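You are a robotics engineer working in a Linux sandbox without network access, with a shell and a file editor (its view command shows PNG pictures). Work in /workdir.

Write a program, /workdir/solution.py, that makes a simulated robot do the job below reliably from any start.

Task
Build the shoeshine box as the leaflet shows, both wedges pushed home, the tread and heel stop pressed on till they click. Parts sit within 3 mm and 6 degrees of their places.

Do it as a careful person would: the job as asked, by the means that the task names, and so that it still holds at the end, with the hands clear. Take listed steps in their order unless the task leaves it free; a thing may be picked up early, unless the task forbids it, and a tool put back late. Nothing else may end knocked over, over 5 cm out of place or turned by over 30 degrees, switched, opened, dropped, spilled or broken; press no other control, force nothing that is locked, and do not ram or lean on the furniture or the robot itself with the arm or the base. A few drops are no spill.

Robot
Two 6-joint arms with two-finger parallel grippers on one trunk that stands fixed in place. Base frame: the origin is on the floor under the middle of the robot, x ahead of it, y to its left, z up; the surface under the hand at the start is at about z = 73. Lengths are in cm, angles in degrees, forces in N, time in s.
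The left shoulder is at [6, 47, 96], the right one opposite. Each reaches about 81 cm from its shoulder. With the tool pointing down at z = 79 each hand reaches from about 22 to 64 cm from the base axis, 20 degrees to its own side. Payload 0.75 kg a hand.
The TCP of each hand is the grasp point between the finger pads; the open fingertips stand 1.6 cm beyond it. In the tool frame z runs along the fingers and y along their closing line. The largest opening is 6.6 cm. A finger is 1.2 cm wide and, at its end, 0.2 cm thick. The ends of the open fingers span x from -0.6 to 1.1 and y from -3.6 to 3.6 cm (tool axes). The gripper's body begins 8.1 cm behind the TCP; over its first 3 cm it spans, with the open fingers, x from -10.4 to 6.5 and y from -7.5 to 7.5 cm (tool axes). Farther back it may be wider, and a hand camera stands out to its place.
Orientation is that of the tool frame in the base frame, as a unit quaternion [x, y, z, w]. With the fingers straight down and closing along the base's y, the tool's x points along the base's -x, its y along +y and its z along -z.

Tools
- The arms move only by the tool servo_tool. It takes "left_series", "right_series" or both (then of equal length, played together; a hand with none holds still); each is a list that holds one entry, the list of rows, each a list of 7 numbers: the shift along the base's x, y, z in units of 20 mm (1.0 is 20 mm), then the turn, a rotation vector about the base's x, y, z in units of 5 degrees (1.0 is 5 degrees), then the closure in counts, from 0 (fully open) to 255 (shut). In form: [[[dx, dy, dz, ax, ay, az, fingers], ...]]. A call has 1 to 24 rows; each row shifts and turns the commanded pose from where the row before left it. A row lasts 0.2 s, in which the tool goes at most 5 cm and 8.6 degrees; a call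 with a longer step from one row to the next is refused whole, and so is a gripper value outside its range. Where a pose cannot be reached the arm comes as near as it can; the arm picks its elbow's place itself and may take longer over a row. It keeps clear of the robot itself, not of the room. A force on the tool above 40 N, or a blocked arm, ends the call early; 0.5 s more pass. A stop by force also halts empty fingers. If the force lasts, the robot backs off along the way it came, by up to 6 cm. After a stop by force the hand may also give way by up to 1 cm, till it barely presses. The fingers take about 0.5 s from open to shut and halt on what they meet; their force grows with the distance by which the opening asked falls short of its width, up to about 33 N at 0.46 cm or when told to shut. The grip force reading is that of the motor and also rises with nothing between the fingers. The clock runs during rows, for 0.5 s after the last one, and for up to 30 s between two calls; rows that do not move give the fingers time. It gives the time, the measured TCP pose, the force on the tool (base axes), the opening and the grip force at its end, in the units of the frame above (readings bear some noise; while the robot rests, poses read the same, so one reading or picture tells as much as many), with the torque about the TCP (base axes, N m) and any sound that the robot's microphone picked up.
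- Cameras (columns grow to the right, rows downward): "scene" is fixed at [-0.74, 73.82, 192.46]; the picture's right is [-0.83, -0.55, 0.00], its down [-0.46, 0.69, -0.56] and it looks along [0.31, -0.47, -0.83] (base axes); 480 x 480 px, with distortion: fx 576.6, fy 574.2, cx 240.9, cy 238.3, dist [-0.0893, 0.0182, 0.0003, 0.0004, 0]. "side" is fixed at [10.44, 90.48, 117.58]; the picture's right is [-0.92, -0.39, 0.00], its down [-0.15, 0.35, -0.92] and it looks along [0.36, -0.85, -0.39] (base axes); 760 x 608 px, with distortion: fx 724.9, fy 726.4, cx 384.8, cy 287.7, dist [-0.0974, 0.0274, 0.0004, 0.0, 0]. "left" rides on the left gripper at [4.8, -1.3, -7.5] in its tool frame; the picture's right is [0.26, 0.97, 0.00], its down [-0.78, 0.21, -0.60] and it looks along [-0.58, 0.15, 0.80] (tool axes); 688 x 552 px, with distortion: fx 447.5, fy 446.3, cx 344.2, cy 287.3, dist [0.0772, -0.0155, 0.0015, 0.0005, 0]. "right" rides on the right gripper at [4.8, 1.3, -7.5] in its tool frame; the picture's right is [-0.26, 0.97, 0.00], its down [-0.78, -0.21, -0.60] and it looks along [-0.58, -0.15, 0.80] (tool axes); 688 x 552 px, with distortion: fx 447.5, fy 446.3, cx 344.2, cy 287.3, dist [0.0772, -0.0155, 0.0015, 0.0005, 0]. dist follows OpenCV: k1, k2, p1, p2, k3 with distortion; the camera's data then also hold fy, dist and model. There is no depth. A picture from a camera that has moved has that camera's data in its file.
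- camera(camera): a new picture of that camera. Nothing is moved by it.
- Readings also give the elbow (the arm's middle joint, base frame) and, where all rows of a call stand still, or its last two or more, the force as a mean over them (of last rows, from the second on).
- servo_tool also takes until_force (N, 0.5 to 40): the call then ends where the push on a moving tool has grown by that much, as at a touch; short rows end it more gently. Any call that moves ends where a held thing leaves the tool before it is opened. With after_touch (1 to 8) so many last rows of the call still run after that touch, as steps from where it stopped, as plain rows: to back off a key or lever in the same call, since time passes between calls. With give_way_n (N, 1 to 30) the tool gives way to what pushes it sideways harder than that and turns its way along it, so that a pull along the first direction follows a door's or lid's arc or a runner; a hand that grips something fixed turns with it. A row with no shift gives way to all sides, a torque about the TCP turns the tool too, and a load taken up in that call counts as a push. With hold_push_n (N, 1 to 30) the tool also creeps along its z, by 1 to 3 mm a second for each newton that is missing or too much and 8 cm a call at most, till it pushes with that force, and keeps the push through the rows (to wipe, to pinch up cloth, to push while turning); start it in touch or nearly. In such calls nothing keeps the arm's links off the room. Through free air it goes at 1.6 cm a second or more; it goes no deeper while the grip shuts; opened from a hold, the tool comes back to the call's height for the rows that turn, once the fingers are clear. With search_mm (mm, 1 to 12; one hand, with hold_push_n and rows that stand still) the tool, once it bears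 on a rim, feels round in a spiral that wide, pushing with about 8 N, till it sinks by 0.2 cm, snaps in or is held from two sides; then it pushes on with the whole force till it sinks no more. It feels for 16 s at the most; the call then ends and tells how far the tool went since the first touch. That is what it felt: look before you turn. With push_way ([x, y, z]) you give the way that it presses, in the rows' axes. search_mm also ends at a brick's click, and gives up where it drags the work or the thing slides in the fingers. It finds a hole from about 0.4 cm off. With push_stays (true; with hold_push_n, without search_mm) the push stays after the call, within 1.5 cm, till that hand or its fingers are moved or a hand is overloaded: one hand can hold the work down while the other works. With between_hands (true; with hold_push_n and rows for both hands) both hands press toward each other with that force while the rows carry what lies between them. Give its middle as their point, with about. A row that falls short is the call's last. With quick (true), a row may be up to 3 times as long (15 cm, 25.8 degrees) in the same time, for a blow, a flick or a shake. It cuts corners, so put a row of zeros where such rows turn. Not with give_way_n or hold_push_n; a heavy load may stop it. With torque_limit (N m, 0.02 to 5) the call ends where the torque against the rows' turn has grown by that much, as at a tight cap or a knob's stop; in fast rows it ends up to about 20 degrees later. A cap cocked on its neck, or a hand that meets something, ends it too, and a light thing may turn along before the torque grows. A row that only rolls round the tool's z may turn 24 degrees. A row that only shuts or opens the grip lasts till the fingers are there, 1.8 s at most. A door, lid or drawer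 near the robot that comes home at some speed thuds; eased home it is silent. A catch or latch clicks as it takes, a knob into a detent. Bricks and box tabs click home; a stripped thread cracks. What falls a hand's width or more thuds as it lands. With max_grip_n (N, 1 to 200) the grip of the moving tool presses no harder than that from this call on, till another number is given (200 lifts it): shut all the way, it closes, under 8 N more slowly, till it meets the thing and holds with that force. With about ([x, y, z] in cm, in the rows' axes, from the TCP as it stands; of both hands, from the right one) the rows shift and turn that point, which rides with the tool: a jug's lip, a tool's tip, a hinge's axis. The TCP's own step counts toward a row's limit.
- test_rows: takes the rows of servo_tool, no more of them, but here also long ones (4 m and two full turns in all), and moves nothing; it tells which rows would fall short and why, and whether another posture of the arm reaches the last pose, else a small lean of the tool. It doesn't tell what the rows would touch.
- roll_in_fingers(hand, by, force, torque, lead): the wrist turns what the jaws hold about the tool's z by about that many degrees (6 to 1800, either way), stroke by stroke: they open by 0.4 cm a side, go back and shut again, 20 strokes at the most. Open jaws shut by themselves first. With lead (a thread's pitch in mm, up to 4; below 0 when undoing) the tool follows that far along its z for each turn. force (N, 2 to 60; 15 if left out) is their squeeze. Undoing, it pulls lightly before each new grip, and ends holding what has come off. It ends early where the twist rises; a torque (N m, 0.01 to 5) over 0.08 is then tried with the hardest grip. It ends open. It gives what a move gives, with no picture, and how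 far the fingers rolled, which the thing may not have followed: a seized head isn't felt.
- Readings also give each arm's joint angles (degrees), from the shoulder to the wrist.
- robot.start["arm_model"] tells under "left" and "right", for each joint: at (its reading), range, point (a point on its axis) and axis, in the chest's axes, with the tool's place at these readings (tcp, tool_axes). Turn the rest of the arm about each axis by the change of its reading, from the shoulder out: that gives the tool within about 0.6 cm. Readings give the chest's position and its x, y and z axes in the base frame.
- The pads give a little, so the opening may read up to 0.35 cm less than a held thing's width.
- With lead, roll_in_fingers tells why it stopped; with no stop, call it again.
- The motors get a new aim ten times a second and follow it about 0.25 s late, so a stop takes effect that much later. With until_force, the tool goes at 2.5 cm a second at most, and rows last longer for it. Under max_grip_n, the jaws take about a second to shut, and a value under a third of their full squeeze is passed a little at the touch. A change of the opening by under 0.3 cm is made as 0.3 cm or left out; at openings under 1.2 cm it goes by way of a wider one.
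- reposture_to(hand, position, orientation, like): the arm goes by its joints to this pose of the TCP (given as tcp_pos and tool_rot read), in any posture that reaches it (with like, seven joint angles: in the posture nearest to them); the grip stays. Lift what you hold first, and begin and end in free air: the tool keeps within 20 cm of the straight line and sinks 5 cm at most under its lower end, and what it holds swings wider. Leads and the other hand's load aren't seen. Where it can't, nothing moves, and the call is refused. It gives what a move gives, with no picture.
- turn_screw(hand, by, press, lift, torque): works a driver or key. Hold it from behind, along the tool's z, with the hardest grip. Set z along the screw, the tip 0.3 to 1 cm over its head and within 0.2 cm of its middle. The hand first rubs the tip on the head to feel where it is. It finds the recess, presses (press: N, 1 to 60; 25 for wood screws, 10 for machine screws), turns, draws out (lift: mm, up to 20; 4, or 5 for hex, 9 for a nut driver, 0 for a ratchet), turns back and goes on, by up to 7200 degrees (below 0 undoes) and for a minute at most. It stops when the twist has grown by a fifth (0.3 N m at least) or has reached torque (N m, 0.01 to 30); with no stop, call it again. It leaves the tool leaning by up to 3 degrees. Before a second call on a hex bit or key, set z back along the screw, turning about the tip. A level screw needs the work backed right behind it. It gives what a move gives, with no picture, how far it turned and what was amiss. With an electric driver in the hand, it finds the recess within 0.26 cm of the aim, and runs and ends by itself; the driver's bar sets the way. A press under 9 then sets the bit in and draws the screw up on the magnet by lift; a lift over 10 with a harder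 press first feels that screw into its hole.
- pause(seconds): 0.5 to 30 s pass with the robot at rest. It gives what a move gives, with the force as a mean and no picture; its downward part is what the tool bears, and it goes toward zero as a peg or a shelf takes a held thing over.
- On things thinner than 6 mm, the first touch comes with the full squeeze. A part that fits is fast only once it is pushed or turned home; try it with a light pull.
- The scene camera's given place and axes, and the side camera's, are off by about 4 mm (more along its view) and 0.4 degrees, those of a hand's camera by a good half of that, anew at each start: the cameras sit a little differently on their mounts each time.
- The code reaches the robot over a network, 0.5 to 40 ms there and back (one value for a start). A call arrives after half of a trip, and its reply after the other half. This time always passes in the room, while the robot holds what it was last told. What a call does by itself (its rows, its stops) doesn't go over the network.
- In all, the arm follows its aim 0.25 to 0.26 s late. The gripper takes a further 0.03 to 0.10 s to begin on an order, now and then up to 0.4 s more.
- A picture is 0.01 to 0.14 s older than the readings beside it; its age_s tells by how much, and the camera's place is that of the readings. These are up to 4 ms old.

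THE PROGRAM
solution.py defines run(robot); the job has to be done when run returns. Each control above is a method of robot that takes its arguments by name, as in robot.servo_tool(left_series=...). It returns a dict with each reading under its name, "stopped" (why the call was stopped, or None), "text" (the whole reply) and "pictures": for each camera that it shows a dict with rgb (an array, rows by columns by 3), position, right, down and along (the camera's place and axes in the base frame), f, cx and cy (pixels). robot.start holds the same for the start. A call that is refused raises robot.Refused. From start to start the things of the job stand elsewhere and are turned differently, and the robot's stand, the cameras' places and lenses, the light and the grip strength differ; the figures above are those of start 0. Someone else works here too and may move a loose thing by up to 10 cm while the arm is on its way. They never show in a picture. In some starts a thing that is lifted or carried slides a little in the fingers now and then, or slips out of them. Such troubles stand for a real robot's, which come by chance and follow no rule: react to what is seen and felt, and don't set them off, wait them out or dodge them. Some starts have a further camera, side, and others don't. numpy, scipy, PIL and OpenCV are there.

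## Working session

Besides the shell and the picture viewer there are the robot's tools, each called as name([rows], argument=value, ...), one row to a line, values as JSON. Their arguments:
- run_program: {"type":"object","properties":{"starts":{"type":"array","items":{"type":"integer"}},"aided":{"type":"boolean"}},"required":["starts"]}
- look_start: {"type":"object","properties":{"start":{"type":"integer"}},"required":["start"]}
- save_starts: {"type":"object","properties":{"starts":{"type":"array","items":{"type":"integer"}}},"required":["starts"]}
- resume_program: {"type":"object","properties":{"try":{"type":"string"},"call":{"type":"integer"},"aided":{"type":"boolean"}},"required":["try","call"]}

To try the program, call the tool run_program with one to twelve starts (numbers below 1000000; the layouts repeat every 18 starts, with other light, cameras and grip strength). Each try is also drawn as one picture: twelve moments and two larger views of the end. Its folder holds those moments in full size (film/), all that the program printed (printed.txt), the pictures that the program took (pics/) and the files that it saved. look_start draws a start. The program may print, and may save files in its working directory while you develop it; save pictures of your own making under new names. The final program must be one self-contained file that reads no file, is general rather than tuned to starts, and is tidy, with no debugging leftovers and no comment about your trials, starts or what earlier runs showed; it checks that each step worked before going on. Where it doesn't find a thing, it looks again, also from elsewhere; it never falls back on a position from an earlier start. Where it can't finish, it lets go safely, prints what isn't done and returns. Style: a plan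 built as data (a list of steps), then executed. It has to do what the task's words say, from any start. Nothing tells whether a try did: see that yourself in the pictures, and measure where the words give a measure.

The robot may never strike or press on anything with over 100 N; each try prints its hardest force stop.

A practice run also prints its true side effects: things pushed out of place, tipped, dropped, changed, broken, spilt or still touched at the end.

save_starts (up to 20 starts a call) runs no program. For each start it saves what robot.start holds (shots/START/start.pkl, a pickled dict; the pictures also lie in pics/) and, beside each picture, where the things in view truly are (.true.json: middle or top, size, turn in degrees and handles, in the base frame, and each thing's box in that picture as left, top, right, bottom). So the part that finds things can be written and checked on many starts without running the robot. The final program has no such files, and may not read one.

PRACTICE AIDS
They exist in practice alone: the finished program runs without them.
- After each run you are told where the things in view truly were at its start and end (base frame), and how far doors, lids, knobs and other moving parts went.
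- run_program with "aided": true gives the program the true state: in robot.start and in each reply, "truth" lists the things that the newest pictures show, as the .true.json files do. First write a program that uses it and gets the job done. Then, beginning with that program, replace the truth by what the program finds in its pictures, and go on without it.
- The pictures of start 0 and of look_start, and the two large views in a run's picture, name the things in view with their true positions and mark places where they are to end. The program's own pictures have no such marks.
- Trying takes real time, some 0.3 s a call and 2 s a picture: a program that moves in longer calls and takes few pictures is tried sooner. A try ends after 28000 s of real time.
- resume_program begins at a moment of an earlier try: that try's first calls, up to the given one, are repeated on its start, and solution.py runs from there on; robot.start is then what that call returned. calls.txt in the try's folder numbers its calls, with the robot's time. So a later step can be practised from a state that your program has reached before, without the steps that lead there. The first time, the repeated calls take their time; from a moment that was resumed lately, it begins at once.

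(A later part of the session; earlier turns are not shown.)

```bash
cd /workdir && cat src/50_workshop.py
```

```text
# ---------------------------------------------------------------- hands and eyes together

SURVEY = np.array([
    (-25, 5, 95, 10, 110, -30), (25, -15, 120, -45, 65, -105), (45, 0, 115, -60, 65, -110), (60, 5, 100, -45, 45, -110),
    (45, 10, 85, -25, 65, -130), (55, 30, 55, -30, 75, -125), (10, 5, 90, 10, 110, 0), (55, 35, 50, 20, 105, 50),
    (35, 30, 50, 30, 90, 100), (0, -30, 125, 35, 80, 75), (0, 0, 100, 40, 65, 70)], float)
LIFT, STANDOFF, ABOVE_ALL, REACH_UP_THERE = 4.5, 9.0, 107.0, 46.0
FLAT_KINDS = (FLOOR, BRIDGE, TRAY, FOOTREST)
SMALL_KINDS = (TREAD, PILLAR, WEDGE, HEEL)
PART_KINDS = (BRIDGE, FOOTREST, SIDE, DIVIDER, END, *SMALL_KINDS)
SQUASH = {TREAD: 1.5, PILLAR: 0.75}


class Workshop:
    """The robot with what it knows of the table, and its basic skills."""

    def __init__(self, robot):
        self.rig, self.scene = Rig(robot), Scene()
        self.arms = list(self.rig.arms.values())
        self.lens, self.table, self.site, self.reserved, self.rack_drawn = {}, None, None, [], False

    @property
    def chance(self):
        return np.random.default_rng(int(self.rig.reply["clock"]))

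    @property
    def box(self):
        return [thing for thing in self.scene.things if thing.seat is not None]

    def built(self, *kinds):
        return [thing for thing in self.box if thing.kind in kinds]

    def loose(self, *kinds):
        return [thing for thing in self.scene.of(*(kinds or PART_KINDS)) if thing.seat is None]

    def needed(self, kind):
        if not self.loose(kind):
            raise Trouble(f"the {kind.name} is not found")
        return self.loose(kind)

    def go(self, arm, goal, dwell=0, elbow_room=1.5):
        """Goes to joint angles if there is a free way, and says whether there was one."""
        other = self.rig.other(arm)
        free = np.isfinite(goal).all() and ball_gap(bulk(arm, goal), bulk(other, other.q)) > elbow_room
        path = route(self.scene, arm, goal, other) if free else None
        if path is not None:
            self.rig.follow(arm, path, dwell)
            if arm.adrift:
                self.rig.anchor(arm)
        return path is not None

    def move(self, arm, goal, elbow_room):
        """Goes to joint angles, after sending the other arm away if that is near or in the way, and free to go."""
        other = self.rig.other(arm)
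        free = not (other.held and other.held.seat is not None)
        if self.go(arm, goal, 1, elbow_room if free else 1.0):
            return
        if not (free and self.go(other, PARK) and self.go(arm, goal, 1)):
            raise Trouble(f"the {arm.side} arm finds no way")

    @contextmanager
    def shunning(self, tool):
        """Marks a tool pose as one to avoid, if trouble comes of it."""
        try:
            yield
        except Trouble:
            if not any(arm.held and arm.slipped for arm in self.arms):
                self.scene.shunned.append(tool)
            raise

    def travel(self, arm, tool, elbow_room=7.0):
        with self.shunning(tool):
            self.move(arm, arm.solve(tool), elbow_room)

    def park(self, arm):
        if np.abs(arm.q - PARK).max() > 8:
            self.move(arm, PARK, 1.0)

    def picture(self, arm):
        self.lens[arm.side] = self.rig.picture(arm)
        return self.lens[arm.side]

    def first_survey(self):
        """Looks over the table from high up, calibrates the arms on what is seen, and finds the kit."""
        rig, views = self.rig, []
        for arm in self.arms:
            outward = (arm.tool[:3, 3] - arm.linkage.shoulder) * (1, 1, 0)
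            inward = -unit(outward) * max(np.linalg.norm(outward) - REACH_UP_THERE, 0)
            rig.slide(arm, shifted(arm.tool, inward + (ABOVE_ALL - arm.tool[2, 3]) * Z), 2)
            rig.follow(arm, stepped(arm, [arm.q, PARK]))
            rig.anchor(arm)
        for arm in self.arms:
            for q in SURVEY:
                rig.follow(arm, stepped(arm, [arm.q, q]), dwell=2)
                views.append(self.picture(arm))
            rig.follow(arm, stepped(arm, [arm.q, PARK]))
        self.understand(views)

    def understand(self, views):
        calibration, pairs = self.rig.calibration, matched_spots(views)
        calibration.update(calibrate_by_texture(views, pairs))
        for view in views:
            view.calibrate(calibration)
        self.table, known = Table(views), []
        for body in [stocked_rack(), *(lying_ways(kind)[0] for kind in FLAT_KINDS)]:
            for thing, level in zip(find(views, self.table, [body], known) or [], body):
                known.append(Thing(thing.kind, at(*thing.pose[:2, 3], level.pose[2, 3], heading(thing.pose))))
        if len(known) < 8:
            raise Trouble("the kit is not found")
        for width in (12, 6):
            groups = [Group([thing], lying(0.25, 1.0, 0.02, 0.05)) for thing in known if thing.kind.colour]
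            fit(views, groups, known, width, width / 12, calibration, most=80)
            for view in views:
                view.calibrate(calibration)
        self.scene.things = known
        self.table.find_rim(views, known)
        self.find_missing(views)
        self.scene.surroundings = Surroundings(views, pairs, self.scene.things, self.table)

    def find_missing(self, views):
        for kind in dict.fromkeys(FLAT_KINDS + PART_KINDS):
            for _ in range(kind.count - len(self.scene.of(kind))):
                found = find(views, self.table, lying_ways(kind), self.scene.things, kind in PART_KINDS)
                self.scene.things += found or []

    def find_again(self, views, thing, trusted=True):
        """Finds a loose thing in the views and says whether it did. A small one that is not trusted lies elsewhere."""
        kind = thing.kind
        hint, wrong = ([thing], []) if trusted or kind not in SMALL_KINDS else (None, [thing])
        found = find(views, self.table, lying_ways(kind), self.scene.but(thing), kind in PART_KINDS, hint, wrong)
        if found:
            thing.pose = min(found[0].pose @ kind.twins, key=lambda pose: apart(pose, thing.pose)[1])
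        return bool(found)

    def find_box(self, views):
        """Finds the box as a whole. Parts that are no longer in it count as loose again."""
        box = self.box
        found = find(views, self.table, [box], self.scene.but(*box), hint=box)
        for thing, there in zip(box, found or ()):
            thing.pose = there.pose
        groups = [Group([thing], lying(0.08, 0.5, 0.06, 0.4)) for thing in box]
        fit([copy.copy(view) for view in views], groups, self.scene.things, 6, 0.7, most=80)
        note("   stock", [(g.things[0].kind.name, round(float(g.support), 2), int(g.seen)) for g in groups])
        for thing, group in zip(box, groups):
            if thing.kind is not FLOOR and group.support < 0.35 and group.seen > 60:
                thing.seat, thing.home = None, False
        if len(self.box) == 1 and np.greater(apart(self.box[0].pose, self.site), (2, 6)).any():
            self.box[0].seat = None

    def take_stock(self, missing):
        """Looks over the whole table again with the hands that are free, and finds anew whatever has moved."""
        views, dropped = [], []
        for arm in self.arms:
            if arm.held and arm.slipped:
                part, arm.held = arm.held, None
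                if part.seat is None:
                    part.pose = at(*part.middle[:2], 0, heading(part.pose)) @ part.kind.resting(np.eye(3))
                    dropped.append(part)
        for arm in self.arms:
            arm.trim = np.zeros(6)
            self.park(arm)
        for arm in self.arms:
            if not arm.held:
                self.rig.grip(arm, WIDEST)
                views += [self.picture(arm) for q in self.chance.normal(SURVEY, 2.5) if self.go(arm, q, 2)]
                self.park(arm)
        if self.box:
            self.find_box(views)
        resting = self.scene.but(*self.box, *self.scene.of(RACK), *(arm.held for arm in self.arms))
        for thing in sorted(resting, key=lambda thing: (thing is missing or thing in dropped, -thing.kind.reach)):
            if thing in dropped or in_plain_view(views, thing, self.scene.things):
                self.find_again(views, thing, thing is not missing)
        self.find_missing(views)

    def look(self, arm, targets, point, count, views=(), distances=(18, 24, 30), spared=()):
        """Adds pictures from those places that tell most about the targets near a point.

        Room is spared for postures that the other arm is about to take.
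        """
        other, views = self.rig.other(arm), list(views)
        if not count:
            return views
        obstacle = np.vstack([bulk(other, q) for q in (other.q, *spared) if np.isfinite(q).all()])
        postures, costs = vantages(self.scene, arm, obstacle, point, distances)
        some = self.chance.permutation(len(costs))[:45]
        postures, costs = postures[some], costs[some]

        def told(view):
            return np.array([telling(view, thing, self.scene.things, point) for thing in targets])

        gains = np.array([told(self.lens[arm.side].imagined(
            {arm.side: (q, WIDEST), other.side: (other.q, other.opening)}, self.rig.calibration)) for q in postures])
        known, wanted = np.eye(6) * 25 + sum(map(told, views)), len(views) + count
        for _ in range(min(len(costs), count + 4)):
            doubts = np.trace(np.linalg.inv(known + gains), axis1=-1, axis2=-2)
            best = np.argmin(np.log(doubts).mean(1) + 0.12 * costs)
            costs[best] = np.inf
            if self.go(arm, postures[best], 2):
                self.rig.grip(arm, WIDEST)
                views.append(self.picture(arm))
                known = known + gains[best]
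            if len(views) == wanted:
                break
        return views

    def inspect(self, thing, slack=1.5):
        """Looks closely at a loose thing, which may be off by the slack, and learns exactly how it lies.

        If it is not there, the hand looks from farther off, and then closely again where it is.
        """
        for _ in range(3):
            arm = min((a for a in self.arms if not a.held),
                      key=lambda a: np.linalg.norm(a.linkage.shoulder - thing.middle))
            self.park(self.rig.other(arm))
            before, wide = thing.middle, slack > 2
            distances = np.array([18, 24, 30]) + wide * (6 + 0.6 * thing.kind.reach)
            views = self.look(arm, [thing], before, 4 if slack > 9 else 3, distances=distances)
            if len(views) > 1 and self.find_again(views, thing):
                if np.linalg.norm(thing.middle - before) < min(slack, 4):
                    return
                slack = 1.5
            elif slack > 9:
                break
            else:
                slack = 10
        raise Trouble(f"the {thing.kind.name} is not where it was", thing)

    def measure(self, views, groups, width=12):
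        """Fits the groups to the views. What is held is taken to ride with its hand from view to view."""
        for view in views:
            view.calibrate(self.rig.calibration)
            view.drift = {arm.held: view.arms[arm.side].tool @ inverse(arm.tool) for arm in self.arms if arm.held}
        note() if not (before := [group.things[0].pose for group in groups]) else None
        fit(views, groups, self.scene.things, width)
        for arm in self.arms:
            if arm.held:
                arm.grasp = inverse(arm.tool) @ arm.held.pose
        note("  fit", len(views), *["| %s %d %d %.2f %s" % (g.things[0].kind.name, len(g.things), g.seen, g.support, twist_to(p, g.things[0].pose)) for g, p in zip(groups, before)])

    def in_hand(self, arm, shift=0.2, swing=2.5):
        """How a held part may sit otherwise than thought: least along the jaws, and swung most about them."""
        short = np.clip(5 / arm.held.kind.reach, 0.7, 1.6)
        return Group([arm.held], spread(arm.tool, (shift, 0.05, shift), short * swing * np.array([0.5, 1, 0.5])),
                     carry(arm.tool, PAD))

    def has_moved(self, views, group, wide):
        """If the views bear out badly how a group stands, searches a wide spread for a clearly better pose."""
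        things, before = group.things, [thing.pose for thing in group.things]
        best = least = (max(group.support + 0.15, 0.6 if len(views) > 1 else 0.75), frame())
        for motion in scan(views, replace(group, spread=wide), self.scene.things) if group.support < 0.65 else ():
            for thing, pose in zip(things, before):
                thing.pose = motion @ pose
            trial = replace(group)
            fit([copy.copy(view) for view in views], [trial], self.scene.things)
            best = max(best, (trial.support, things[0].pose @ inverse(before[0])), key=lambda pair: pair[0])
        for thing, pose in zip(things, before):
            thing.pose = best[1] @ pose
        note("  SLID", things[0].kind.name, group.support, best[0], twist_to(before[0], things[0].pose)) if best is not least else None
        return best is not least

    def has_slid(self, arm, views, support):
        """Says whether a held part has slid or swung in the fingers, and learns how it sits then."""
        far = min(0.4 * arm.held.kind.reach, 2)
        slid = self.has_moved(views, replace(self.in_hand(arm, 0.1, 1.2), support=support),
                              spread(arm.tool, (far, 0.04, far), (1, 20, 1)))
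        arm.grasp = inverse(arm.tool) @ arm.held.pose
        return slid

    def reach_for(self, arm, thing, grasp):
        """Closes the fingers on a thing, after a last look from just above it."""
        above = backed(thing.pose @ grasp.pose, rise=grasp.rise)
        if not self.scene.room(arm, arm.solve(above), arm.opening, self.scene.things) > 0.5:
            self.rig.grip(arm, grasp.opening)
        self.travel(arm, above)
        self.close_on(arm, thing, grasp)

    def close_on(self, arm, thing, grasp):
        rig, before = self.rig, thing.pose
        group = Group([thing], lying(0.08, 3 / thing.kind.reach, 0.06, 2 / thing.kind.reach))
        self.measure([self.picture(arm)], [group])
        if group.support < 0.3 and group.seen > 15:
            thing.pose = before
            raise Trouble(f"the {thing.kind.name} is not where it was")
        rig.grip(arm, grasp.opening)
        goal = thing.pose @ grasp.pose
        with self.shunning(goal):
            rig.settle(arm, backed(goal, 2.8, grasp.rise), within=(0.12, 0.12, 0.3))
            rig.settle(arm, backed(goal, 0.5, grasp.rise), within=(0.12, 0.12, 0.2), step=0.7, tries=3)
            rig.settle(arm, goal, within=(0.15, 0.15, 0.1), step=0.4, tries=2)
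            note("  at grasp", twist_to(goal, arm.tool))
            rig.grip(arm, 0)
            note("  closed", arm.opening, grasp.width, twist_to(goal, arm.tool))
            arm.grip, arm.squeezed = grasp, arm.opening
            if not -SQUASH.get(thing.kind, 0.45) < arm.opening - grasp.width < 0.25:
                self.let_go(arm)
                raise Trouble(f"the fingers missed the {thing.kind.name}")
        miss = inverse(arm.tool) @ goal
        squared = frame(spin(spin_of(miss[:3, :3]) * Y), miss[:3, 3] * (1, 0, 1))
        arm.held, arm.grasp, arm.tries = thing, squared @ inverse(grasp.pose), 0

    def take(self, arm, thing, grasp):
        self.reach_for(arm, thing, grasp)
        self.rig.slide(arm, shifted(arm.tool, 1.0 * Z), 0.35)
        self.rig.slide(arm, shifted(arm.tool, (LIFT - 1) * Z), 0.8)
        self.check_grip(arm)

    def hand_over(self, giver, pose, grasp):
        """Holds a part out in a pose, and has the other hand take it with a grasp."""
        rig, part, taker, straight = self.rig, giver.held, self.rig.other(giver), replace(grasp, rise=0.0)
        self.travel(giver, pose @ inverse(giver.grasp))
        self.check_grip(giver)
        views = self.look(taker, [part], carry(part.pose, grasp.pose[:3, 3]), 3, [self.picture(giver)])
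        held = self.in_hand(giver)
        self.measure(views, [held])
        if self.has_slid(giver, views, held.support):
            self.measure(views, [self.in_hand(giver, 0.1, 1.2)])
        goal = part.pose @ grasp.pose
        with self.shunning(goal):
            if not self.go(taker, taker.solve(backed(goal, STANDOFF, 0)), 1, 0.5):
                raise Trouble(f"the {taker.side} arm finds no way")
        rig.slide(taker, backed(goal, rise=0), 0.8)
        self.close_on(taker, part, straight)
        giver.held, taker.grip = None, grasp
        rig.grip(giver, giver.grip.opening)
        rig.slide(giver, backed(giver.tool, STANDOFF, 0), 0.8)
        self.park(giver)

    def check_grip(self, arm):
        if arm.slipped:
            raise Trouble(f"the {arm.held.kind.name} slipped out of the {arm.side} hand")

    def let_go(self, arm):
        arm.held = None
        self.rig.grip(arm, arm.grip.opening)
        self.rig.slide(arm, backed(arm.tool, rise=arm.grip.rise), 0.8)

    def set_down(self, arm, pose):
        part = arm.held
        self.travel(arm, shifted(pose, 3 * Z) @ inverse(arm.grasp))
        self.check_grip(arm)
        views, held = [self.picture(arm)], self.in_hand(arm, 0.1, 2)
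        self.measure(views, [held])
        self.has_slid(arm, views, held.support)
        goal = pose @ inverse(arm.grasp)
        with self.shunning(goal):
            self.rig.settle(arm, shifted(goal, 0.6 * Z), within=(0.2, 0.2, 0.15))
            self.rig.slide(arm, shifted(goal, -0.05 * Z), 0.25)
        part.pose = pose
        self.let_go(arm)
```

```bash
cd /workdir && cat src/60_assembly.py
```

```text
# ---------------------------------------------------------------- the box and its joints

SEATS = {
    FLOOR: [at()],
    END: [at(-11.5, 0, 1.7, 90), at(11.5, 0, 1.7, 90)],
    SIDE: [at(0, -6.2, 1.7), at(0, 6.2, 1.7)],
    DIVIDER: [at(-3.8, 0, 1.7, 90), at(3.8, 0, 1.7, 90)],
    BRIDGE: [at(0, 0, 15.2)],
    WEDGE: [at(12, 0, 16.6, 180), at(-12, 0, 16.6)],
    PILLAR: [at(5, 0, 16.6), at(-5, 0, 16.6)],
    FOOTREST: [at(0, 0, 20.0)],
    TREAD: [at(5, 0, 21.2)],
    HEEL: [at(-7.6, 0, 21.2, 90)],
}


@dataclass
class Joint:
    """How a kind of part goes in: onto which kind, touching it where, and along which way of its own.

    Counted back along that way from the seat, it hovers at clear, meets its mate at entry and is let go at rest.
    """
    onto: Kind
    touches: list
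    clear: float
    entry: float
    rest: float = 0.0
    spare: float = 0.3
    way: np.ndarray = field(default_factory=lambda: -Z)


JOINTS = {
    END: Joint(FLOOR, [(3.5, 0, 0), (-3.5, 0, 0)], 3.2, 1.2),
    SIDE: Joint(END, [(11.5, 0, 3.5), (-11.5, 0, 3.5)], 9.0, 3.5),
    DIVIDER: Joint(SIDE, [(6.2, 0, 3.5), (-6.2, 0, 3.5)], 9.0, 3.5),
    BRIDGE: Joint(END, [(11.5, 0, 4.0), (-11.5, 0, 4.0)], 6.3, 4.2),
    WEDGE: Joint(END, [(0.5, 0, 0.5)], 4.7, 2.9, 0.4, 1.0, X),
    PILLAR: Joint(BRIDGE, [(0, 0, 0)], 3.1, 1.1),
    FOOTREST: Joint(PILLAR, [(5, 0, 0.5), (-5, 0, 0.5)], 4.3, 1.1),
    TREAD: Joint(FOOTREST, [(2.2, 0, 0), (-2.2, 0, 0)], 2.8, 0.8, spare=0.6),
    HEEL: Joint(FOOTREST, [(1.3, 0, 0), (-1.3, 0, 0)], 2.8, 0.8, spare=0.6),
}


def mates(shop, kind, seat):
    """For each touch of a part in this seat, the part of the box that it touches there."""
    built = [thing for thing in shop.box if thing.kind is JOINTS[kind].onto]
    return [min(built, key=lambda thing: np.linalg.norm(thing.seat[:3, 3] - point))
            for point in carry(seat, JOINTS[kind].touches)]


def target(shop, kind, seat):
    """The pose in which a part fits its mates as they truly stand."""
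    touches, met = carry(seat, JOINTS[kind].touches), mates(shop, kind, seat)
    frames = [mate.pose @ inverse(mate.seat) for mate in met]
    points = np.array([carry(pose, point) for pose, point in zip(frames, touches)])
    yaw = heading(frames[0])
    if met[0] is not met[-1]:
        is_now, should = (np.degrees(np.arctan2(*(p[0] - p[1])[1::-1])) for p in (points, touches))
        yaw = is_now - should
    return frame(place=points.mean(0)) @ at(yaw=yaw) @ frame(place=-touches.mean(0)) @ seat


def drawn_back(kind, pose, far):
    """A part's pose so far before its seat. One that slides in sideways is kept a little above its bed."""
    way = JOINTS[kind].way
    return pose @ frame(place=-far * way + (1 + way[2]) * np.clip(0.1 * (far - 0.3), 0, 0.25) * Z)


def approach(kind, pose):
    """Where a part that belongs in a pose is let go, and the shifts from there that it passes on the way."""
    joint = JOINTS[kind]
    rest, *before = (drawn_back(kind, pose, far) for far in (joint.rest, joint.entry, joint.clear))
    return rest, [stop[:3, 3] - rest[:3, 3] for stop in before]


def beside(kind, pose, goal):
    """How far each touch of a part lies from its place, in the part's axes."""
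    return (carry(pose, JOINTS[kind].touches) - carry(goal, JOINTS[kind].touches)) @ goal[:3, :3]


def sits(kind, off):
    joint = JOINTS[kind]
    return (np.abs(off) < 0.35 + np.abs(joint.way) * (joint.rest + joint.spare - 0.35)).all()


def seated(shop, seat):
    return next((thing for thing in shop.box if thing.seat is seat), None)


# ---------------------------------------------------------------- getting the floor to where both hands can work

def foreseen(shop, part):
    """Where a loose part will go, its shifts on the way, and the things that will stand around by then."""
    kind, earlier = part.kind, list(SEATS)[:list(SEATS).index(part.kind)]
    free = [shop.site @ seat for seat in SEATS[kind] if not seated(shop, seat)]
    alike = sorted(shop.loose(kind), key=lambda thing: -thing.middle[1])
    pose = sorted(free, key=lambda pose: -pose[1, 3])[min(alike.index(part), len(free) - 1)]
    built = [Thing(other, shop.site @ seat) for other in earlier for seat in SEATS[other]]
    return *approach(kind, pose), built + [thing for thing in shop.scene.but(part) if thing.kind not in earlier]


def move_aside(shop, part, waiting=()):
    note("move aside", part.kind.name, part.middle)
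    fetch(shop, part, *foreseen(shop, part), waiting)


def drags(start, site):
    """Ways to slide the floor to a site, as equally many poses each: turning early, late, and either way round."""
    steps, ways = np.linspace(0, 1, 13), []
    swing = wrapped(heading(site) - heading(start), 180)
    angles = [swing, swing - 180 * np.sign(swing)] if abs(swing) > 70 else [swing]
    for angle, early in itertools.product(angles, (0.5, 0.1, 0.9)):
        turned, moved = (np.interp(steps, (0, 0.5, 1), (0, share, 1)) for share in (early, 1 - early))
        places = start[:2, 3] + moved[:, None] * (site - start)[:2, 3]
        ways.append(at(*places.T, TABLE, heading(start) + turned * angle))
    return np.array(ways)


def best_drag(shop, way, things):
    """The cost, arm and grasp for sliding the floor along a way by the strip beyond a slot, and how far that goes."""
    best, own = (np.inf, None, None, 0), np.array([grasp.cost for grasp in STRIP_GRASPS])
    for arm in shop.arms:
        kept = np.argsort(hold_costs(shop.scene, arm, STRIP_GRASPS, way[:1], [], things)[0] + own)[:40]
        choices = [STRIP_GRASPS[g] for g in kept]
        along = np.maximum.accumulate(hold_costs(shop.scene, arm, choices, way[::2], [], things)) + own[kept]
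        costs = (along + 3 * np.arange(len(along))[::-1, None])[2:]
        last, g = np.unravel_index(costs.argmin(), costs.shape)
        best = min(best, (costs[last, g], arm, choices[g], 2 * last + 5), key=cheapness)
    return best


def bridge_lane(shop, site):
    """The best place for the bridge to wait, between the site and the robot."""
    fixed, x = table_plan(shop.scene.of(RACK, TRAY, SIDE)), max(27.3, shop.scene.surroundings.edge + 3.3)

    def cost(lane):
        hit = [part for part in shop.loose(*SMALL_KINDS, FOOTREST) if gap_between([part], [lane]) < 1]
        return (abs(lane.middle[1] - site[1, 3]) / 4 + 20 * max(1.5 - fixed(lane.skin).min(), 0)
                + sum(part.kind.reach / 2 for part in hit))

    return min((Thing(BRIDGE, at(x, y, TABLE, 90)) for y in site[1, 3] + np.arange(-12, 13)), key=cost)


def choose_site(shop, bother):
    """Picks the place for the box, for easy reach and with few parts in the way. Returns the floor's way there.

    The bother is the cost of moving the floor at all.
    """
    floor, surroundings = shop.needed(FLOOR)[0], shop.scene.surroundings
    solid = shop.scene.of(RACK, TRAY, SIDE, DIVIDER, END)
    fixed, rim, options = table_plan(solid), FLOOR.skin[FLOOR.skin[:, 2] > 1][::4], []
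    loose = [(part.kind, part.skin[::len(part.kind.skin) // 40 + 1])
             for part in shop.loose(*SMALL_KINDS, BRIDGE, FOOTREST)]
    nearest = max(41, surroundings.edge + 16.8)
    grid = itertools.product(np.arange(nearest, 50), np.arange(-4, 9), (86, 91, 96))
    for x, y, yaw in [(*floor.pose[:2, 3], heading(floor.pose) % 180), *grid]:
        ways = drags(floor.pose, at(x, y, TABLE, yaw))
        points = carry(ways, rim)
        tight = np.minimum(fixed(points), surroundings.distance(points) + 0.5).min(2)
        costs = (((x - 38) / 2.7) ** 2 + ((y - 2.5) / 2.7) ** 2 + ((yaw - 91) / 5) ** 2
                 + max(0.8 * (x - 43) - y, 0) ** 2 + 2 * np.maximum(2 - tight[:, -1], 0) ** 2
                 + bother * bool(options) + 0.1 * np.arange(len(ways))
                 + 40 * np.maximum(np.minimum(tight[:, 0] - 0.3, 1.0) - tight.min(1), 0))
        evicts = np.zeros(len(ways), bool)
        for kind, skin in loose:
            gaps = (np.abs(carry(inverse(ways), skin)[..., :2]) - FLOOR.half[:2]).max(-1).min(-1)
            crowded = (gaps.min(1) < np.minimum(gaps[:, 0] - 0.2, 0.8)) | (gaps[:, -1] < 1.2)
            if kind is BRIDGE:
                evicts = crowded = crowded | (np.abs(carry(inverse(ways[0, -1]), skin.mean(0))[:2]) < (19, 13.2)).all()
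                into_lane = np.maximum(nearest - 9.7 - points[..., 0].min((1, 2)), 0)
                costs = costs + crowded * (2.5 + 40 * into_lane + 40 * (x < nearest))
            costs = costs + 1.5 * crowded
        options += zip(costs, ways, evicts)
    best = (np.inf,)
    for cost, way, evicts in sorted(options, key=cheapness)[:25]:
        if cost < best[0] - 1:
            moves = apart(way[0], way[-1])[0] + apart(way[0], way[-1])[1] > 1.5
            best = min(best, (cost + (best_drag(shop, way, solid)[0] if moves else 0), way, evicts), key=cheapness)
    if np.isinf(best[0]):
        raise Trouble("no hand can drag the floor")
    cost, way, evicts = best
    shop.site = at(*way[-1, :2, 3], TABLE, heading(way[-1]) % 180)
    shop.reserved = [Thing(FLOOR, pose) for pose in way] + [bridge_lane(shop, shop.site)] * int(evicts)
    note("site", cost, shop.site[:2, 3], heading(shop.site), "from", floor.pose[:2, 3], heading(floor.pose), "to", heading(way[-1]), evicts)
    return way


def in_the_way(shop, cleared):
    """The next loose part that has to be moved before the floor goes to its site, if any."""
    swept, now = table_plan(shop.reserved[1:]), table_plan(shop.reserved[:1])
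    for part in shop.loose(*SMALL_KINDS) + shop.loose(FOOTREST):
        gap = swept(part.skin).min()
        if gap < max(min(0.7, now(part.skin).min() - 0.3), 0.1):
            return part
        if gap < 10 and part not in cleared and part.kind is not FOOTREST:
            cleared.append(part)
            later = taking_cost(shop, part, foreseen(shop, part)[2])
            if later > min(taking_cost(shop, part, shop.scene.but(part)), 30) + 3:
                return part
    bridge, evicted = shop.needed(BRIDGE)[0], shop.reserved[-1].kind is BRIDGE
    if evicted and (bridge not in cleared or table_plan(shop.reserved[1:-1])(bridge.skin).min() < 0.1):
        cleared.append(bridge)
        return bridge
    return None


def drag(shop, floor, way):
    cost, arm, grasp, count = best_drag(shop, way, shop.scene.but(floor))
    if np.isinf(cost):
        near = sorted(shop.loose(*SMALL_KINDS), key=lambda part: table_plan(shop.reserved)(part.middle))
        if not near:
            raise Trouble("no hand can drag the floor")
        return move_aside(shop, near[0])
    note(" drag", arm.side, cost, count, (floor.pose @ grasp.pose)[:3, 2:].T.ravel())
    shop.reach_for(arm, floor, grasp)
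    tools = np.vstack([between(a, b, 0.6, 2) for a, b in zip(way, way[1:count])]) @ inverse(way[0]) @ arm.tool
    try:
        shop.rig.follow(arm, arm.solve(tools), dwell=2)
        lag = (tools[-1] - arm.tool)[:3, 3] * (1, 1, 0)
        shop.rig.slide(arm, shifted(tools[-1], lag.clip(-2, 2)), 0.4)
        shop.rig.slide(arm, arm.tool)
    finally:
        shop.let_go(arm)
        floor.pose = at(*floor.pose[:2, 3], TABLE, heading(floor.pose))
    shop.inspect(floor, 7)


def lay_floor(shop):
    """Clears a site that both hands reach well and drags the floor there."""
    floor, bridge, cleared, bother = shop.needed(FLOOR)[0], shop.needed(BRIDGE)[0], [], 3
    empty_hands(shop)
    shop.inspect(floor)
    for _ in range(16):
        way = choose_site(shop, bother)
        if taking_cost(shop, bridge, []) > AWKWARD:
            shop.inspect(bridge)
            loosen(shop, bridge)
        elif part := in_the_way(shop, cleared):
            move_aside(shop, part)
        elif sum(apart(way[0], way[-1])) > 1.5:
            drag(shop, floor, way)
            bother *= 1.6
        else:
            floor.pose, floor.seat, shop.reserved = shop.site, SEATS[FLOOR][0], []
            return
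    raise Trouble("the floor does not get to its site")


# ---------------------------------------------------------------- putting parts into their seats

DITHER = np.array([(0, 0), (0, 0), (1, 0), (-1, 0), (0, 1), (0, -1), (1, 1), (-1, -1), (1, -1), (-1, 1)]) * 0.1


def measure_box(shop, views, own=(), groups=(), shift=0.25):
    """Measures the box as a whole, and then some of its parts each on its own."""
    whole = Group([thing for thing in shop.box if not any(thing in group.things for group in groups)],
                  lying(shift, 3 * shift, 0.05, 0.1))
    shop.measure(views, [whole, *groups])
    if shop.has_moved(views, whole, lying(1.5, 5, 0.01, 0.01)):
        shop.measure(views, [whole, *groups])
    if whole.support < 0.35:
        raise Trouble("the box is not where it was")
    singles = [Group([thing], lying(0.06, 0.4, 0.04, 0.3)) for thing in own]
    shop.measure(views, singles + [Group(g.things, g.spread / 3) for g in groups], 4)


class Insertion:
    """Guides the part that an arm holds into its seat, while the other hand watches."""

    def __init__(self, shop, arm, seat):
        self.shop, self.rig, self.arm, self.seat, self.part = shop, shop.rig, arm, seat, arm.held
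        self.kind, self.joint, self.eye = arm.held.kind, JOINTS[arm.held.kind], shop.rig.other(arm)
        self.mates, self.aside = list(dict.fromkeys(mates(shop, self.kind, seat))), np.zeros(3)

    @property
    def goal(self):
        return target(self.shop, self.kind, self.seat)

    @property
    def tip(self):
        return carry(self.part.pose, np.mean(self.joint.touches, 0))

    @property
    def lefts(self):
        """How far each touch of the part still is from its place."""
        return -beside(self.kind, self.part.pose, self.goal) @ self.joint.way

    @property
    def left(self):
        return self.lefts.mean()

    @property
    def off(self):
        """How far the part's touches lie beside their way."""
        return beside(self.kind, self.part.pose, drawn_back(self.kind, self.goal, self.left))

    def tool_at(self, far):
        return drawn_back(self.kind, self.goal, far) @ frame(place=self.aside) @ inverse(self.arm.grasp)

    def hover(self, far):
        return self.tool_at(far)

    def dip(self):
        """Goes a little way into the mouth, and deeper if that leaves a doubt. Says whether the part has gone in."""
        for depth, surely_out, surely_in in ((0.5, 0.12, 0.33), (0.78, 0.45, 0.45)):
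            self.rig.slide(self.arm, self.tool_at(self.joint.entry - depth), 0.2)
            sunk = self.joint.entry - self.left
            note("  dip", depth, sunk)
            if not surely_out < sunk < surely_in:
                return sunk >= surely_in

    def draw_back(self, far):
        self.rig.slide(self.arm, shifted(self.arm.tool, (self.left - far) * self.goal[:3, :3] @ self.joint.way), 0.5)

    def watch(self, views, count, shift):
        shop, arm = self.shop, self.arm
        shop.check_grip(arm)
        mouth = carry(drawn_back(self.kind, self.goal, self.joint.entry), np.mean(self.joint.touches, 0))
        last = self.tool_at(self.joint.rest)
        views = shop.look(self.eye, [self.part, *self.mates], mouth, count, [*views, shop.picture(arm)],
                          spared=arm.solve(np.array([last, backed(last)])))
        held = shop.in_hand(arm, shift, 12 * shift)
        measure_box(shop, views, self.mates, [held], shift)
        if shop.has_slid(arm, views, held.support):
            measure_box(shop, views, self.mates, [shop.in_hand(arm, 0.1, 1.2)], shift)
        note("  seen", self.left, self.off.ravel())
        return views

    def astray(self, tool):
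        """How far the part's touches lie beside where they would be with the tool in a pose."""
        off = beside(self.kind, self.part.pose, tool @ self.arm.grasp)
        return np.abs(off * (1 - np.abs(self.joint.way))).max()

    def enter(self):
        """Feels for the mouth of the joint, with a new look after each miss."""
        arm, joint, near = self.arm, self.joint, self.joint.entry + 0.4
        views = self.watch([], 2, 0.22)
        self.rig.settle(arm, self.hover(joint.clear), self.tip, (0.15, 0.15, 0.3))
        for attempt, aside in enumerate(DITHER):
            self.aside = np.r_[aside, 0] if joint.way[2] else np.r_[0, aside]
            self.rig.settle(arm, self.hover(near), self.tip, (0.08, 0.08, 0.2), 0.8)
            earlier = [] if attempt else views
            self.watch([*earlier, self.shop.picture(self.eye)], 2 if attempt else 3, 0.12 if attempt else 0.08)
            if self.astray(self.hover(near)) > 0.06:
                self.rig.settle(arm, self.hover(near), self.tip, (0.05, 0.05, 0.2))
            note("  mouth", self.left, self.off.ravel())
            entered = self.dip()
            note("  pecked", self.left, self.off.ravel(), self.rig.reply[arm.side + "_wrist_force"])
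            if entered and not self.caught() and self.push_in():
                return
            self.draw_back(near)
        raise Trouble(f"the {self.kind.name} does not go in")

    def caught(self):
        """Says whether a long part has gone in at one end only and swung in the fingers. That swing is taken back."""
        if np.ptp(self.joint.touches, axis=0).max() < 9:
            return False
        self.watch([self.shop.picture(self.eye)], 0, 0.12)
        if np.ptp(self.lefts) < 0.35 or self.lefts.max() < self.joint.entry - 0.25:
            return False
        note("  CAUGHT", self.lefts)
        self.rig.slide(self.arm, self.tool_at(self.lefts.max()), 0.2)
        return True

    def push_in(self):
        """Pushes on in short steps, and says whether the part got to where it is let go."""
        stalls, rest = 0, self.joint.rest
        while self.left > rest + 0.06 and stalls < 2:
            before = self.left
            self.rig.slide(self.arm, self.tool_at(max(before - 0.9, rest - 0.25 - 0.2 * stalls)), 0.3)
            note("  pushed", self.left, self.off.ravel(), self.rig.reply[self.arm.side + "_wrist_force"])
            stalls += self.left > before - 0.1
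        return self.left < rest + max(self.joint.spare, 0.4 * (self.joint.entry - rest))

    def run(self):
        """Puts the part in and lets it go. A hold that fails twice is not used again."""
        self.arm.tries += 1
        with self.shop.shunning(self.tool_at(self.joint.rest)) if self.arm.tries > 1 else nullcontext():
            self.shop.travel(self.arm, self.hover(self.joint.clear))
            try:
                self.enter()
            except Trouble:
                self.draw_back(self.joint.clear)
                raise
        self.rig.slide(self.arm, self.arm.tool)
        self.part.seat = self.seat
        self.shop.let_go(self.arm)


class SlantedInsertion(Insertion):
    """An end board's tab has no lead-in across its thickness. So the board is held aslant, one edge of the tab
    is dipped into the slot and laid against its wall, and the board is raised upright along that wall."""

    SLANT, SLACK = 20, 0.33
    STOPS = [(0.2, 0.33, 1.0), (0.22, -0.1, 0.92), (0.4, -0.3, 0.75), (0.62, -0.45, 0.55)]

    def __init__(self, shop, arm, seat):
        super().__init__(shop, arm, seat)
        self.wall = min((1, -1), key=self.cost)

    def cost(self, wall):
        poses = np.array([self.slanted(wall, depth, self.SLACK, 1) for depth in (-2, 0.2)])
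        costs = hold_costs(self.shop.scene, self.arm, [self.arm.hold], poses, [], self.shop.scene.but(self.part))
        return min(costs.max(), 2 * SHUNNED + strain(self.arm.solve(poses @ inverse(self.arm.grasp))).max())

    def slanted(self, wall, depth, slack, share):
        """The board's pose with its tab so deep in the slot and so far from a wall, at a share of the whole slant."""
        over_wall = frame(turn(X, -wall * share * self.SLANT), self.aside + wall * (0.66 - slack) * Y)
        return self.goal @ over_wall @ at(0, -wall * 0.6, self.joint.entry - depth)

    def hover(self, far):
        return self.slanted(self.wall, self.joint.entry - far, self.SLACK, 1) @ inverse(self.arm.grasp)

    def dip(self):
        stops = [self.slanted(self.wall, *stop) @ inverse(self.arm.grasp) for stop in self.STOPS]
        self.rig.settle(self.arm, stops[0], self.tip, (0.15, 0.15, 0.08), 0.25, 2)
        note("  dipped", twist_to(stops[0] @ self.arm.grasp, self.part.pose))
        path = [self.rig.line(self.arm, end, 0.2, start) for start, end in zip(stops, stops[1:])]
        self.rig.follow(self.arm, np.vstack(path), dwell=2)
        return self.left < self.joint.entry - 0.2


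def misfit(shop, part, count=2):
    """Looks at a part in the box, and returns for each of its touches how far that is from its place.

    If the part does not show, that is unknown, and the next look for it starts from its place.
    """
    joint, eye = JOINTS[part.kind], max(shop.arms, key=lambda arm: np.linalg.norm(arm.tool[:3, 3] - part.middle))
    views = shop.look(eye, [part], part.middle, count, [shop.picture(arm) for arm in shop.arms])
    group = Group([part], spread(part.pose, 0.12 + 0.15 * np.abs(joint.way), np.full(3, 8 / max(part.kind.reach, 4))))
    measure_box(shop, views, groups=[group])
    goal = target(shop, part.kind, part.seat)
    off = beside(part.kind, part.pose, goal)
    note(" MISFIT", part.kind.name, off.ravel(), spin_of(goal[:3, :3].T @ part.pose[:3, :3]), group.support)
    if group.support < 0.42:
        part.pose, off = goal, off * np.nan
    return off


def litter(shop):
    """The loose parts that lie over the floor of the box, or where one of its parts belongs."""
    floor, held = shop.built(FLOOR)[0], [arm.held for arm in shop.arms]
    room, over = [Thing(kind, floor.pose @ seat) for kind in JOINTS for seat in SEATS[kind]], table_plan([floor])
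    return [part for part in shop.loose()
            if part not in held and (over(part.middle) < 0 or gap_between([part], room) < -0.1)]


def mount(shop, kind, seat):
    """Takes a loose part of this kind and puts it into its seat, after clearing the box of what lies on it."""
    for part in litter(shop):
        if part.kind is not kind:
            empty_hands(shop)
            move_aside(shop, part)
    pose, shifts = approach(kind, target(shop, kind, seat))
    arm = next((arm for arm in shop.arms if arm.held and arm.held.kind is kind and hold_costs(
        shop.scene, arm, [arm.hold], pose[None], shifts, shop.scene.but(arm.held)).max() < SHUNNED), None)
    empty_hands(shop, arm)
    if arm is None:
        part = min(shop.needed(kind), key=lambda thing: min(best_transfer(shop, thing, pose, shifts).cost, 50)
                   + 0.05 * np.linalg.norm(thing.middle - pose[:3, 3]) - 60 * (thing in litter(shop)))
        fetch(shop, part, pose, shifts)
        arm = next(arm for arm in shop.arms if arm.held)
    part = arm.held
    (SlantedInsertion if kind is END else Insertion)(shop, arm, seat).run()
    if not sits(kind, misfit(shop, part)) and not sits(kind, misfit(shop, part, 3)):
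        part.seat = None
        raise Trouble(f"the {kind.name} does not sit right")


def adopt(shop):
    """Counts those loose parts to the box that have fallen into their seats."""
    for kind, joint in JOINTS.items():
        for seat, part in itertools.product(SEATS[kind], shop.loose(kind)):
            if len(shop.built(joint.onto)) == joint.onto.count and not seated(shop, seat) and part.seat is None:
                goal = target(shop, kind, seat)
                pose = min(part.pose @ kind.twins, key=lambda twin: apart(twin, goal)[1])
                held = any(arm.held is part for arm in shop.arms)
                if not held and apart(pose, goal)[1] < 10 and sits(kind, beside(kind, pose, goal)):
                    part.pose, part.seat = pose, seat
```

```bash
cd /workdir && cat src/65_pressing.py src/70_plan.py
```

```text
# ---------------------------------------------------------------- pressing parts home

TOPS = {TREAD: (0, 0, 0.8), HEEL: (0, 0, 1.4)}


@dataclass
class Push:
    """A hand that pushes a part along a way, from the pose in which it begins to."""
    arm: Arm
    part: Thing
    start: np.ndarray
    way: np.ndarray

    @property
    def gone(self):
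        return (carry(self.arm.tool, TIP * Z) - carry(self.start, TIP * Z)) @ self.way


def lean_on(rig, pushes, forces, enough):
    """Pushes with both hands at once, with one force after the other, till that is enough; then eases off."""
    try:
        for force in forces:
            aims = {push.arm: [push.arm.aim_to_push(shifted(push.start, push.gone * push.way), force * push.way)] * 3
                    for push in pushes}
            short = rig.play(aims)
            note("  lean", force, [round(p.gone, 2) for p in pushes], [(carry(p.arm.tool, TIP * Z) - carry(p.start, TIP * Z)) for p in pushes], [rig.reply[p.arm.side + "_wrist_force"] for p in pushes], short)
            if short or enough():
                break
    finally:
        rig.play({push.arm: [push.arm.aim_for(push.arm.q)] * 3 for push in pushes})


def left_to_right(parts):
    return sorted(parts, key=lambda part: -part.middle[1])


def drive_wedges(shop):
    """Takes a wedge in each hand and pushes both inward at once till they bind, so that the box stays put."""
    rig, wedges, pushes, travels = shop.rig, left_to_right(shop.built(WEDGE)), [], []
    choices = [grasp for grasp in GRASPS[WEDGE] if grasp.width == 1.0]
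    for arm in shop.arms:
        shop.park(arm)
    try:
        for arm, wedge in zip(shop.arms, wedges):
            other, home = rig.other(arm), target(shop, WEDGE, wedge.seat)
            way = home[:3, 0]
            shift = ((home - wedge.pose)[:3, 3] @ way + 0.3) * way
            costs = hold_costs(shop.scene, arm, choices, wedge.pose[None], [shift], shop.scene.things)[0]
            postures = arm.solve(wedge.pose @ np.array([grasp.pose for grasp in choices]))
            costs[~(ball_gap(bulk(arm, postures), bulk(other, other.q)) > 3)] = np.inf
            if np.isinf(costs.min()):
                raise Trouble("no hand gets at the wedge")
            shop.reach_for(arm, wedge, choices[costs.argmin()])
            pushes.append(Push(arm, wedge, arm.tool, way))
            travels.append((home - wedge.pose)[:3, 3] @ way)
        note(" travels", travels)
        for push, travel in zip(pushes, travels):
            rig.slide(push.arm, shifted(push.start, max(travel, 0) * push.way), 0.2)
        lean_on(rig, pushes, (2, 3, 4, 4, 4), lambda: sum(push.gone for push in pushes) > sum(travels) + 0.45)
    finally:
        for push in pushes:
            shop.let_go(push.arm)
    for wedge in wedges:
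        wedge.home = misfit(shop, wedge)[0, 0] > -0.05
    if not all(wedge.home for wedge in wedges):
        raise Trouble("the wedges are not home")


def click_on(shop):
    """Presses on the tread and the heel stop at once with shut fingertips, so that the footrest stays level."""
    rig, parts, pushes, obstacle = shop.rig, left_to_right(shop.built(TREAD, HEEL)), [], None
    for arm, part in zip(shop.arms, parts):
        shop.park(arm)
        start = best_poke(shop.scene, arm, part, carry(part.pose, TOPS[part.kind]), -Z, -0.3 * Z, obstacle)[1]
        if start is None:
            raise Trouble(f"no fingertip gets at the {part.kind.name}")
        pushes.append(Push(arm, part, start, -Z))
        obstacle = bulk(arm, arm.solve(np.array([start, backed(start, 5.5)]))).reshape(-1, 4)
        note(" poke", arm.side, start[:3, 2], start[:3, 1], arm.solve(start))
    for push in pushes:
        rig.grip(push.arm, 0)
        shop.travel(push.arm, backed(push.start, 5.5), 0.5)
    for push in pushes:
        rig.settle(push.arm, shifted(push.start, 0.6 * Z), within=(0.12, 0.12, 0.15), step=0.8)
    try:
        rig.play({push.arm: push.arm.aims_along(rig.line(push.arm, push.start, 0.2), 1) for push in pushes})
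        lean_on(rig, pushes, (5, 10, 15, 20, 24, 28, 28, 31, 31, 34, 34, 37, 37, 40), lambda: rig.snaps >= len(parts))
    finally:
        rig.play({push.arm: push.arm.aims_along(rig.line(push.arm, shifted(push.start, Z), 0.4), 1) for push in pushes})
        for push in pushes:
            rig.slide(push.arm, backed(push.arm.tool), 0.8)
    for part in parts:
        part.home = misfit(shop, part)[:, 2].mean() < (0.2 if rig.snaps >= len(parts) else 0.03)
    if not all(part.home for part in parts):
        raise Trouble("the tread or the heel stop is not home")


# ---------------------------------------------------------------- the plan

@dataclass
class Step:
    name: str
    do: callable
    done: callable


def mounting(kind):
    return [Step(f"put in the {kind.name}" + f" no. {k + 1}" * (kind.count > 1),
                 lambda shop, seat=seat: mount(shop, kind, seat),
                 lambda shop, seat=seat: seated(shop, seat)) for k, seat in enumerate(SEATS[kind])]


def pressing(name, do, *kinds):
    count = sum(kind.count for kind in kinds)
    return Step(name, do, lambda shop: sum(part.home for part in shop.built(*kinds)) == count)


PLAN = [
    Step("find the kit", Workshop.first_survey, lambda shop: shop.scene.surroundings),
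    Step("lay the floor ready", lay_floor, lambda shop: shop.box),
    *mounting(END),
    *mounting(SIDE),
    *mounting(DIVIDER),
    *mounting(BRIDGE),
    *mounting(WEDGE),
    pressing("push the wedges home", drive_wedges, WEDGE),
    *mounting(PILLAR),
    *mounting(FOOTREST),
    *mounting(TREAD),
    *mounting(HEEL),
    pressing("press on the tread and the heel stop", click_on, TREAD, HEEL),
]
PATIENCE = 5


def execute(shop):
    """Does the first step that is not done, again and again. After trouble it takes stock and tries anew."""
    failures, last = dict.fromkeys([step.name for step in PLAN], 0), None
    while step := next((step for step in PLAN if not step.done(shop)), None):
        checkpoint(shop, step.name)
        try:
            if last and shop.scene.surroundings:
                shop.take_stock(getattr(last, "missing", None))
                adopt(shop)
            else:
                step.do(shop)
            last = None
        except (Trouble, ValueError, IndexError, cv2.error) as trouble:
            print(f"{step.name}: {trouble}")
            note(traceback.format_exc(-4))
            failures[step.name], last = failures[step.name] + 1, trouble
            if failures[step.name] > PATIENCE:
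                return


def withdraw(shop):
    """Puts down whatever is still held, and takes the hands away."""
    for arm in shop.arms * 2:
        with suppress(Trouble):
            if arm.held and not arm.slipped:
                put_away(shop, arm)
        with suppress(Trouble):
            shop.park(arm)


def run(robot):
    shop = Workshop(robot)
    try:
        execute(shop)
    finally:
        withdraw(shop)
    for step in PLAN:
        if not step.done(shop):
            print("not done:", step.name)
```

```bash
cd /workdir && cat > /tmp/e1.py <<'EOF'
exec(open('/tmp/ed.py').read())
sub('25','''def find(views, table, bodies, known, free=False, hint=None, wrong=()):''','''def right_way_up(views, things, known):
    """A wedge looks much the same upside down, so both ways are tried."""
    if things[0].kind is not WEDGE:
        return things
    ways = [[Thing(WEDGE, things[0].pose @ flip)] for flip in (frame(), WEDGE_OVER)]
    return max(ways, key=lambda way: tried(views, way, known, 0.1, 0.3, True) + 0.03 * way[0].pose[2, 2])


def find(views, table, bodies, known, free=False, hint=None, wrong=()):''')
sub('25','''        return tries[0][1]
''','''        return right_way_up(views, tries[0][1], known)
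''')
sub('25','''    return best if belief > doubtful else None''','''    return right_way_up(views, best, known) if belief > doubtful else None''')
EOF
python /tmp/e1.py && cat > /tmp/t1.py <<'EOF'
exec(open('/workdir/dev/lab.py').read())
run='030_start92'
L=logof(run)
for end in (871,877,919,948):
    shop=ck(run,end); cal=shop.rig.calibration
    V=views(run,cal,end-14,end); 
    ks=sorted(V)[-3:]
    if end==871: V=views(run,cal,end-60,end); ks=sorted(V)
    vs=[V[k] for k in ks]
    tr=[t for k in ks for t in L[k][2].get('truth',[]) if 'wedge' in t['name']]
    print(end,ks,{(tuple(t['centre']),t['tilt']) for t in tr})
    for t in {tuple(np.round(t['centre'],0)):t for t in tr}.values():
        if t['centre'][2]>80: continue
        known=[k for k in shop.scene.things if k.kind is not WEDGE or k.seat is not None]
        for flip in (frame(),WEDGE_OVER):
            th=true_things([t])[0]; th.pose=th.pose@flip
            t0=time.time(); f=find(vs,shop.table,lying_ways(WEDGE),known,True,[th])
            print('   ',t['centre'],t['tilt'], f and (f[0].middle,f[0].pose[2,:3]),round(time.time()-t0,1))
EOF
timeout 500 python /tmp/t1.py 2>&1 | grep -v "^   hint\|^   scan\|^   found"
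```

```text
871 [812, 815, 826, 830, 832, 836, 837, 840, 843, 845, 855, 856, 859, 862, 866, 869, 871] {((44.2, -26.9, 73.8), 0), ((39.8, 14.2, 90.6), 1), ((39.9, 14.2, 90.6), 1), ((40.0, 12.8, 90.6), 0), ((26.4, 2.4, 73.8), 0), ((46.0, -21.2, 73.8), 0), ((40.4, 9.9, 90.4), 0), ((40.1, 12.7, 90.7), 0), ((40.1, 12.8, 90.6), 0)}
   0    hint wedge 0.98 [ 0.24  0.09 -0.05]
    [26.4, 2.4, 73.8] 0 (array([26.64,  2.49, 73.74]), array([0.  , 0.01, 1.  ])) 0.3
   0    hint wedge 0.9 [ 0.23 -0.01 -0.02]
    [26.4, 2.4, 73.8] 0 (array([26.64,  2.49, 73.75]), array([0.  , 0.01, 1.  ])) 0.3
   0    hint wedge 0.04 [-0.08 -0.01  0.01]
   0    scan wedge 0.04 [-0.08 -0.01  0.01]
   0    scan wedge 0.04 [-0.08 -0.01  0.01]
   0    found wedge [0.11 0.96] [ 46.48 -20.99  73.74] [-0.  0.  1.]
    [44.2, -26.9, 73.8] 0 (array([ 46.48, -20.99,  73.74]), array([-0.,  0.,  1.])) 3.9
   0    hint wedge 0.04 [-0.09  0.03 -0.01]
   0    scan wedge 0.04 [-0.09  0.03 -0.01]
   0    scan wedge 0.04 [-0.09  0.03 -0.01]
   0    found wedge [0.11 0.96] [ 46.48 -20.99  73.74] [-0.  0.  1.]
    [44.2, -26.9, 73.8] 0 (array([ 46.48, -20.99,  73.74]), array([-0.,  0.,  1.])) 3.5
   0    hint wedge 0.96 [ 0.48  0.2  -0.05]
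    [46.0, -21.2, 73.8] 0 (array([ 46.48, -20.99,  73.74]), array([-0.,  0.,  1.])) 0.4
   0    hint wedge 0.85 [ 0.42  0.24 -0.02]
    [46.0, -21.2, 73.8] 0 (array([ 46.48, -20.99,  73.74]), array([-0.,  0.,  1.])) 0.5
877 [873, 875, 877] {((40.4, 9.9, 90.4), 0), ((46.0, -21.2, 73.8), 0)}
   0    hint wedge 0.97 [ 0.48  0.14 -0.04]
    [46.0, -21.2, 73.8] 0 (array([ 46.48, -21.05,  73.75]), array([ 0., -0.,  1.])) 0.4
   0    hint wedge 0.88 [ 0.41  0.21 -0.03]
    [46.0, -21.2, 73.8] 0 (array([ 46.48, -21.05,  73.75]), array([ 0., -0.,  1.])) 0.4
919 [914, 917, 919] {((40.4, 9.9, 90.4), 0), ((34.7, -24.4, 73.5), 90)}
   0    hint wedge 0.22 [-0.18  0.11 -0.03]
   0    scan wedge 0.43 [0.81 0.07 0.12]
   0    scan wedge 0.43 [0.81 0.07 0.12]
   0    found wedge [0.5  0.92] [ 35.24 -24.36  73.46] [-0. -1.  0.]
    [34.7, -24.4, 73.5] 90 (array([ 35.24, -24.36,  73.46]), array([-0.  , -1.  ,  0.02])) 4.2
   0    hint wedge 0.25 [-0.36 -0.01  0.01]
   0    scan wedge 0.43 [0.81 0.09 0.08]
   0    scan wedge 0.44 [0.61 0.07 0.25]
   0    found wedge [0.51 0.92] [ 35.24 -24.36  73.46] [-0. -1.  0.]
    [34.7, -24.4, 73.5] 90 (array([ 35.24, -24.36,  73.46]), array([-0.  , -1.  ,  0.02])) 4.1
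948 [942, 945, 948] {((40.4, 9.9, 90.4), 0), ((42.5, -26.1, 73.4), 172)}
   0    hint wedge 0.77 [0.33 0.22 0.16]
   0    found wedge [0.84 0.86] [ 43.1  -25.87  73.3 ] [-0.14  0.01 -0.99]
    [42.5, -26.1, 73.4] 172 (array([ 42.97, -25.89,  73.66]), array([ 0.  , -0.01,  1.  ])) 5.0
   0    hint wedge 0.79 [0.43 0.23 0.17]
   0    found wedge [0.86 0.86] [ 42.96 -25.87  73.16] [-0.14  0.01 -0.99]
    [42.5, -26.1, 73.4] 172 (array([ 43.1 , -25.87,  73.28]), array([-0.14,  0.01, -0.99])) 4.9
```

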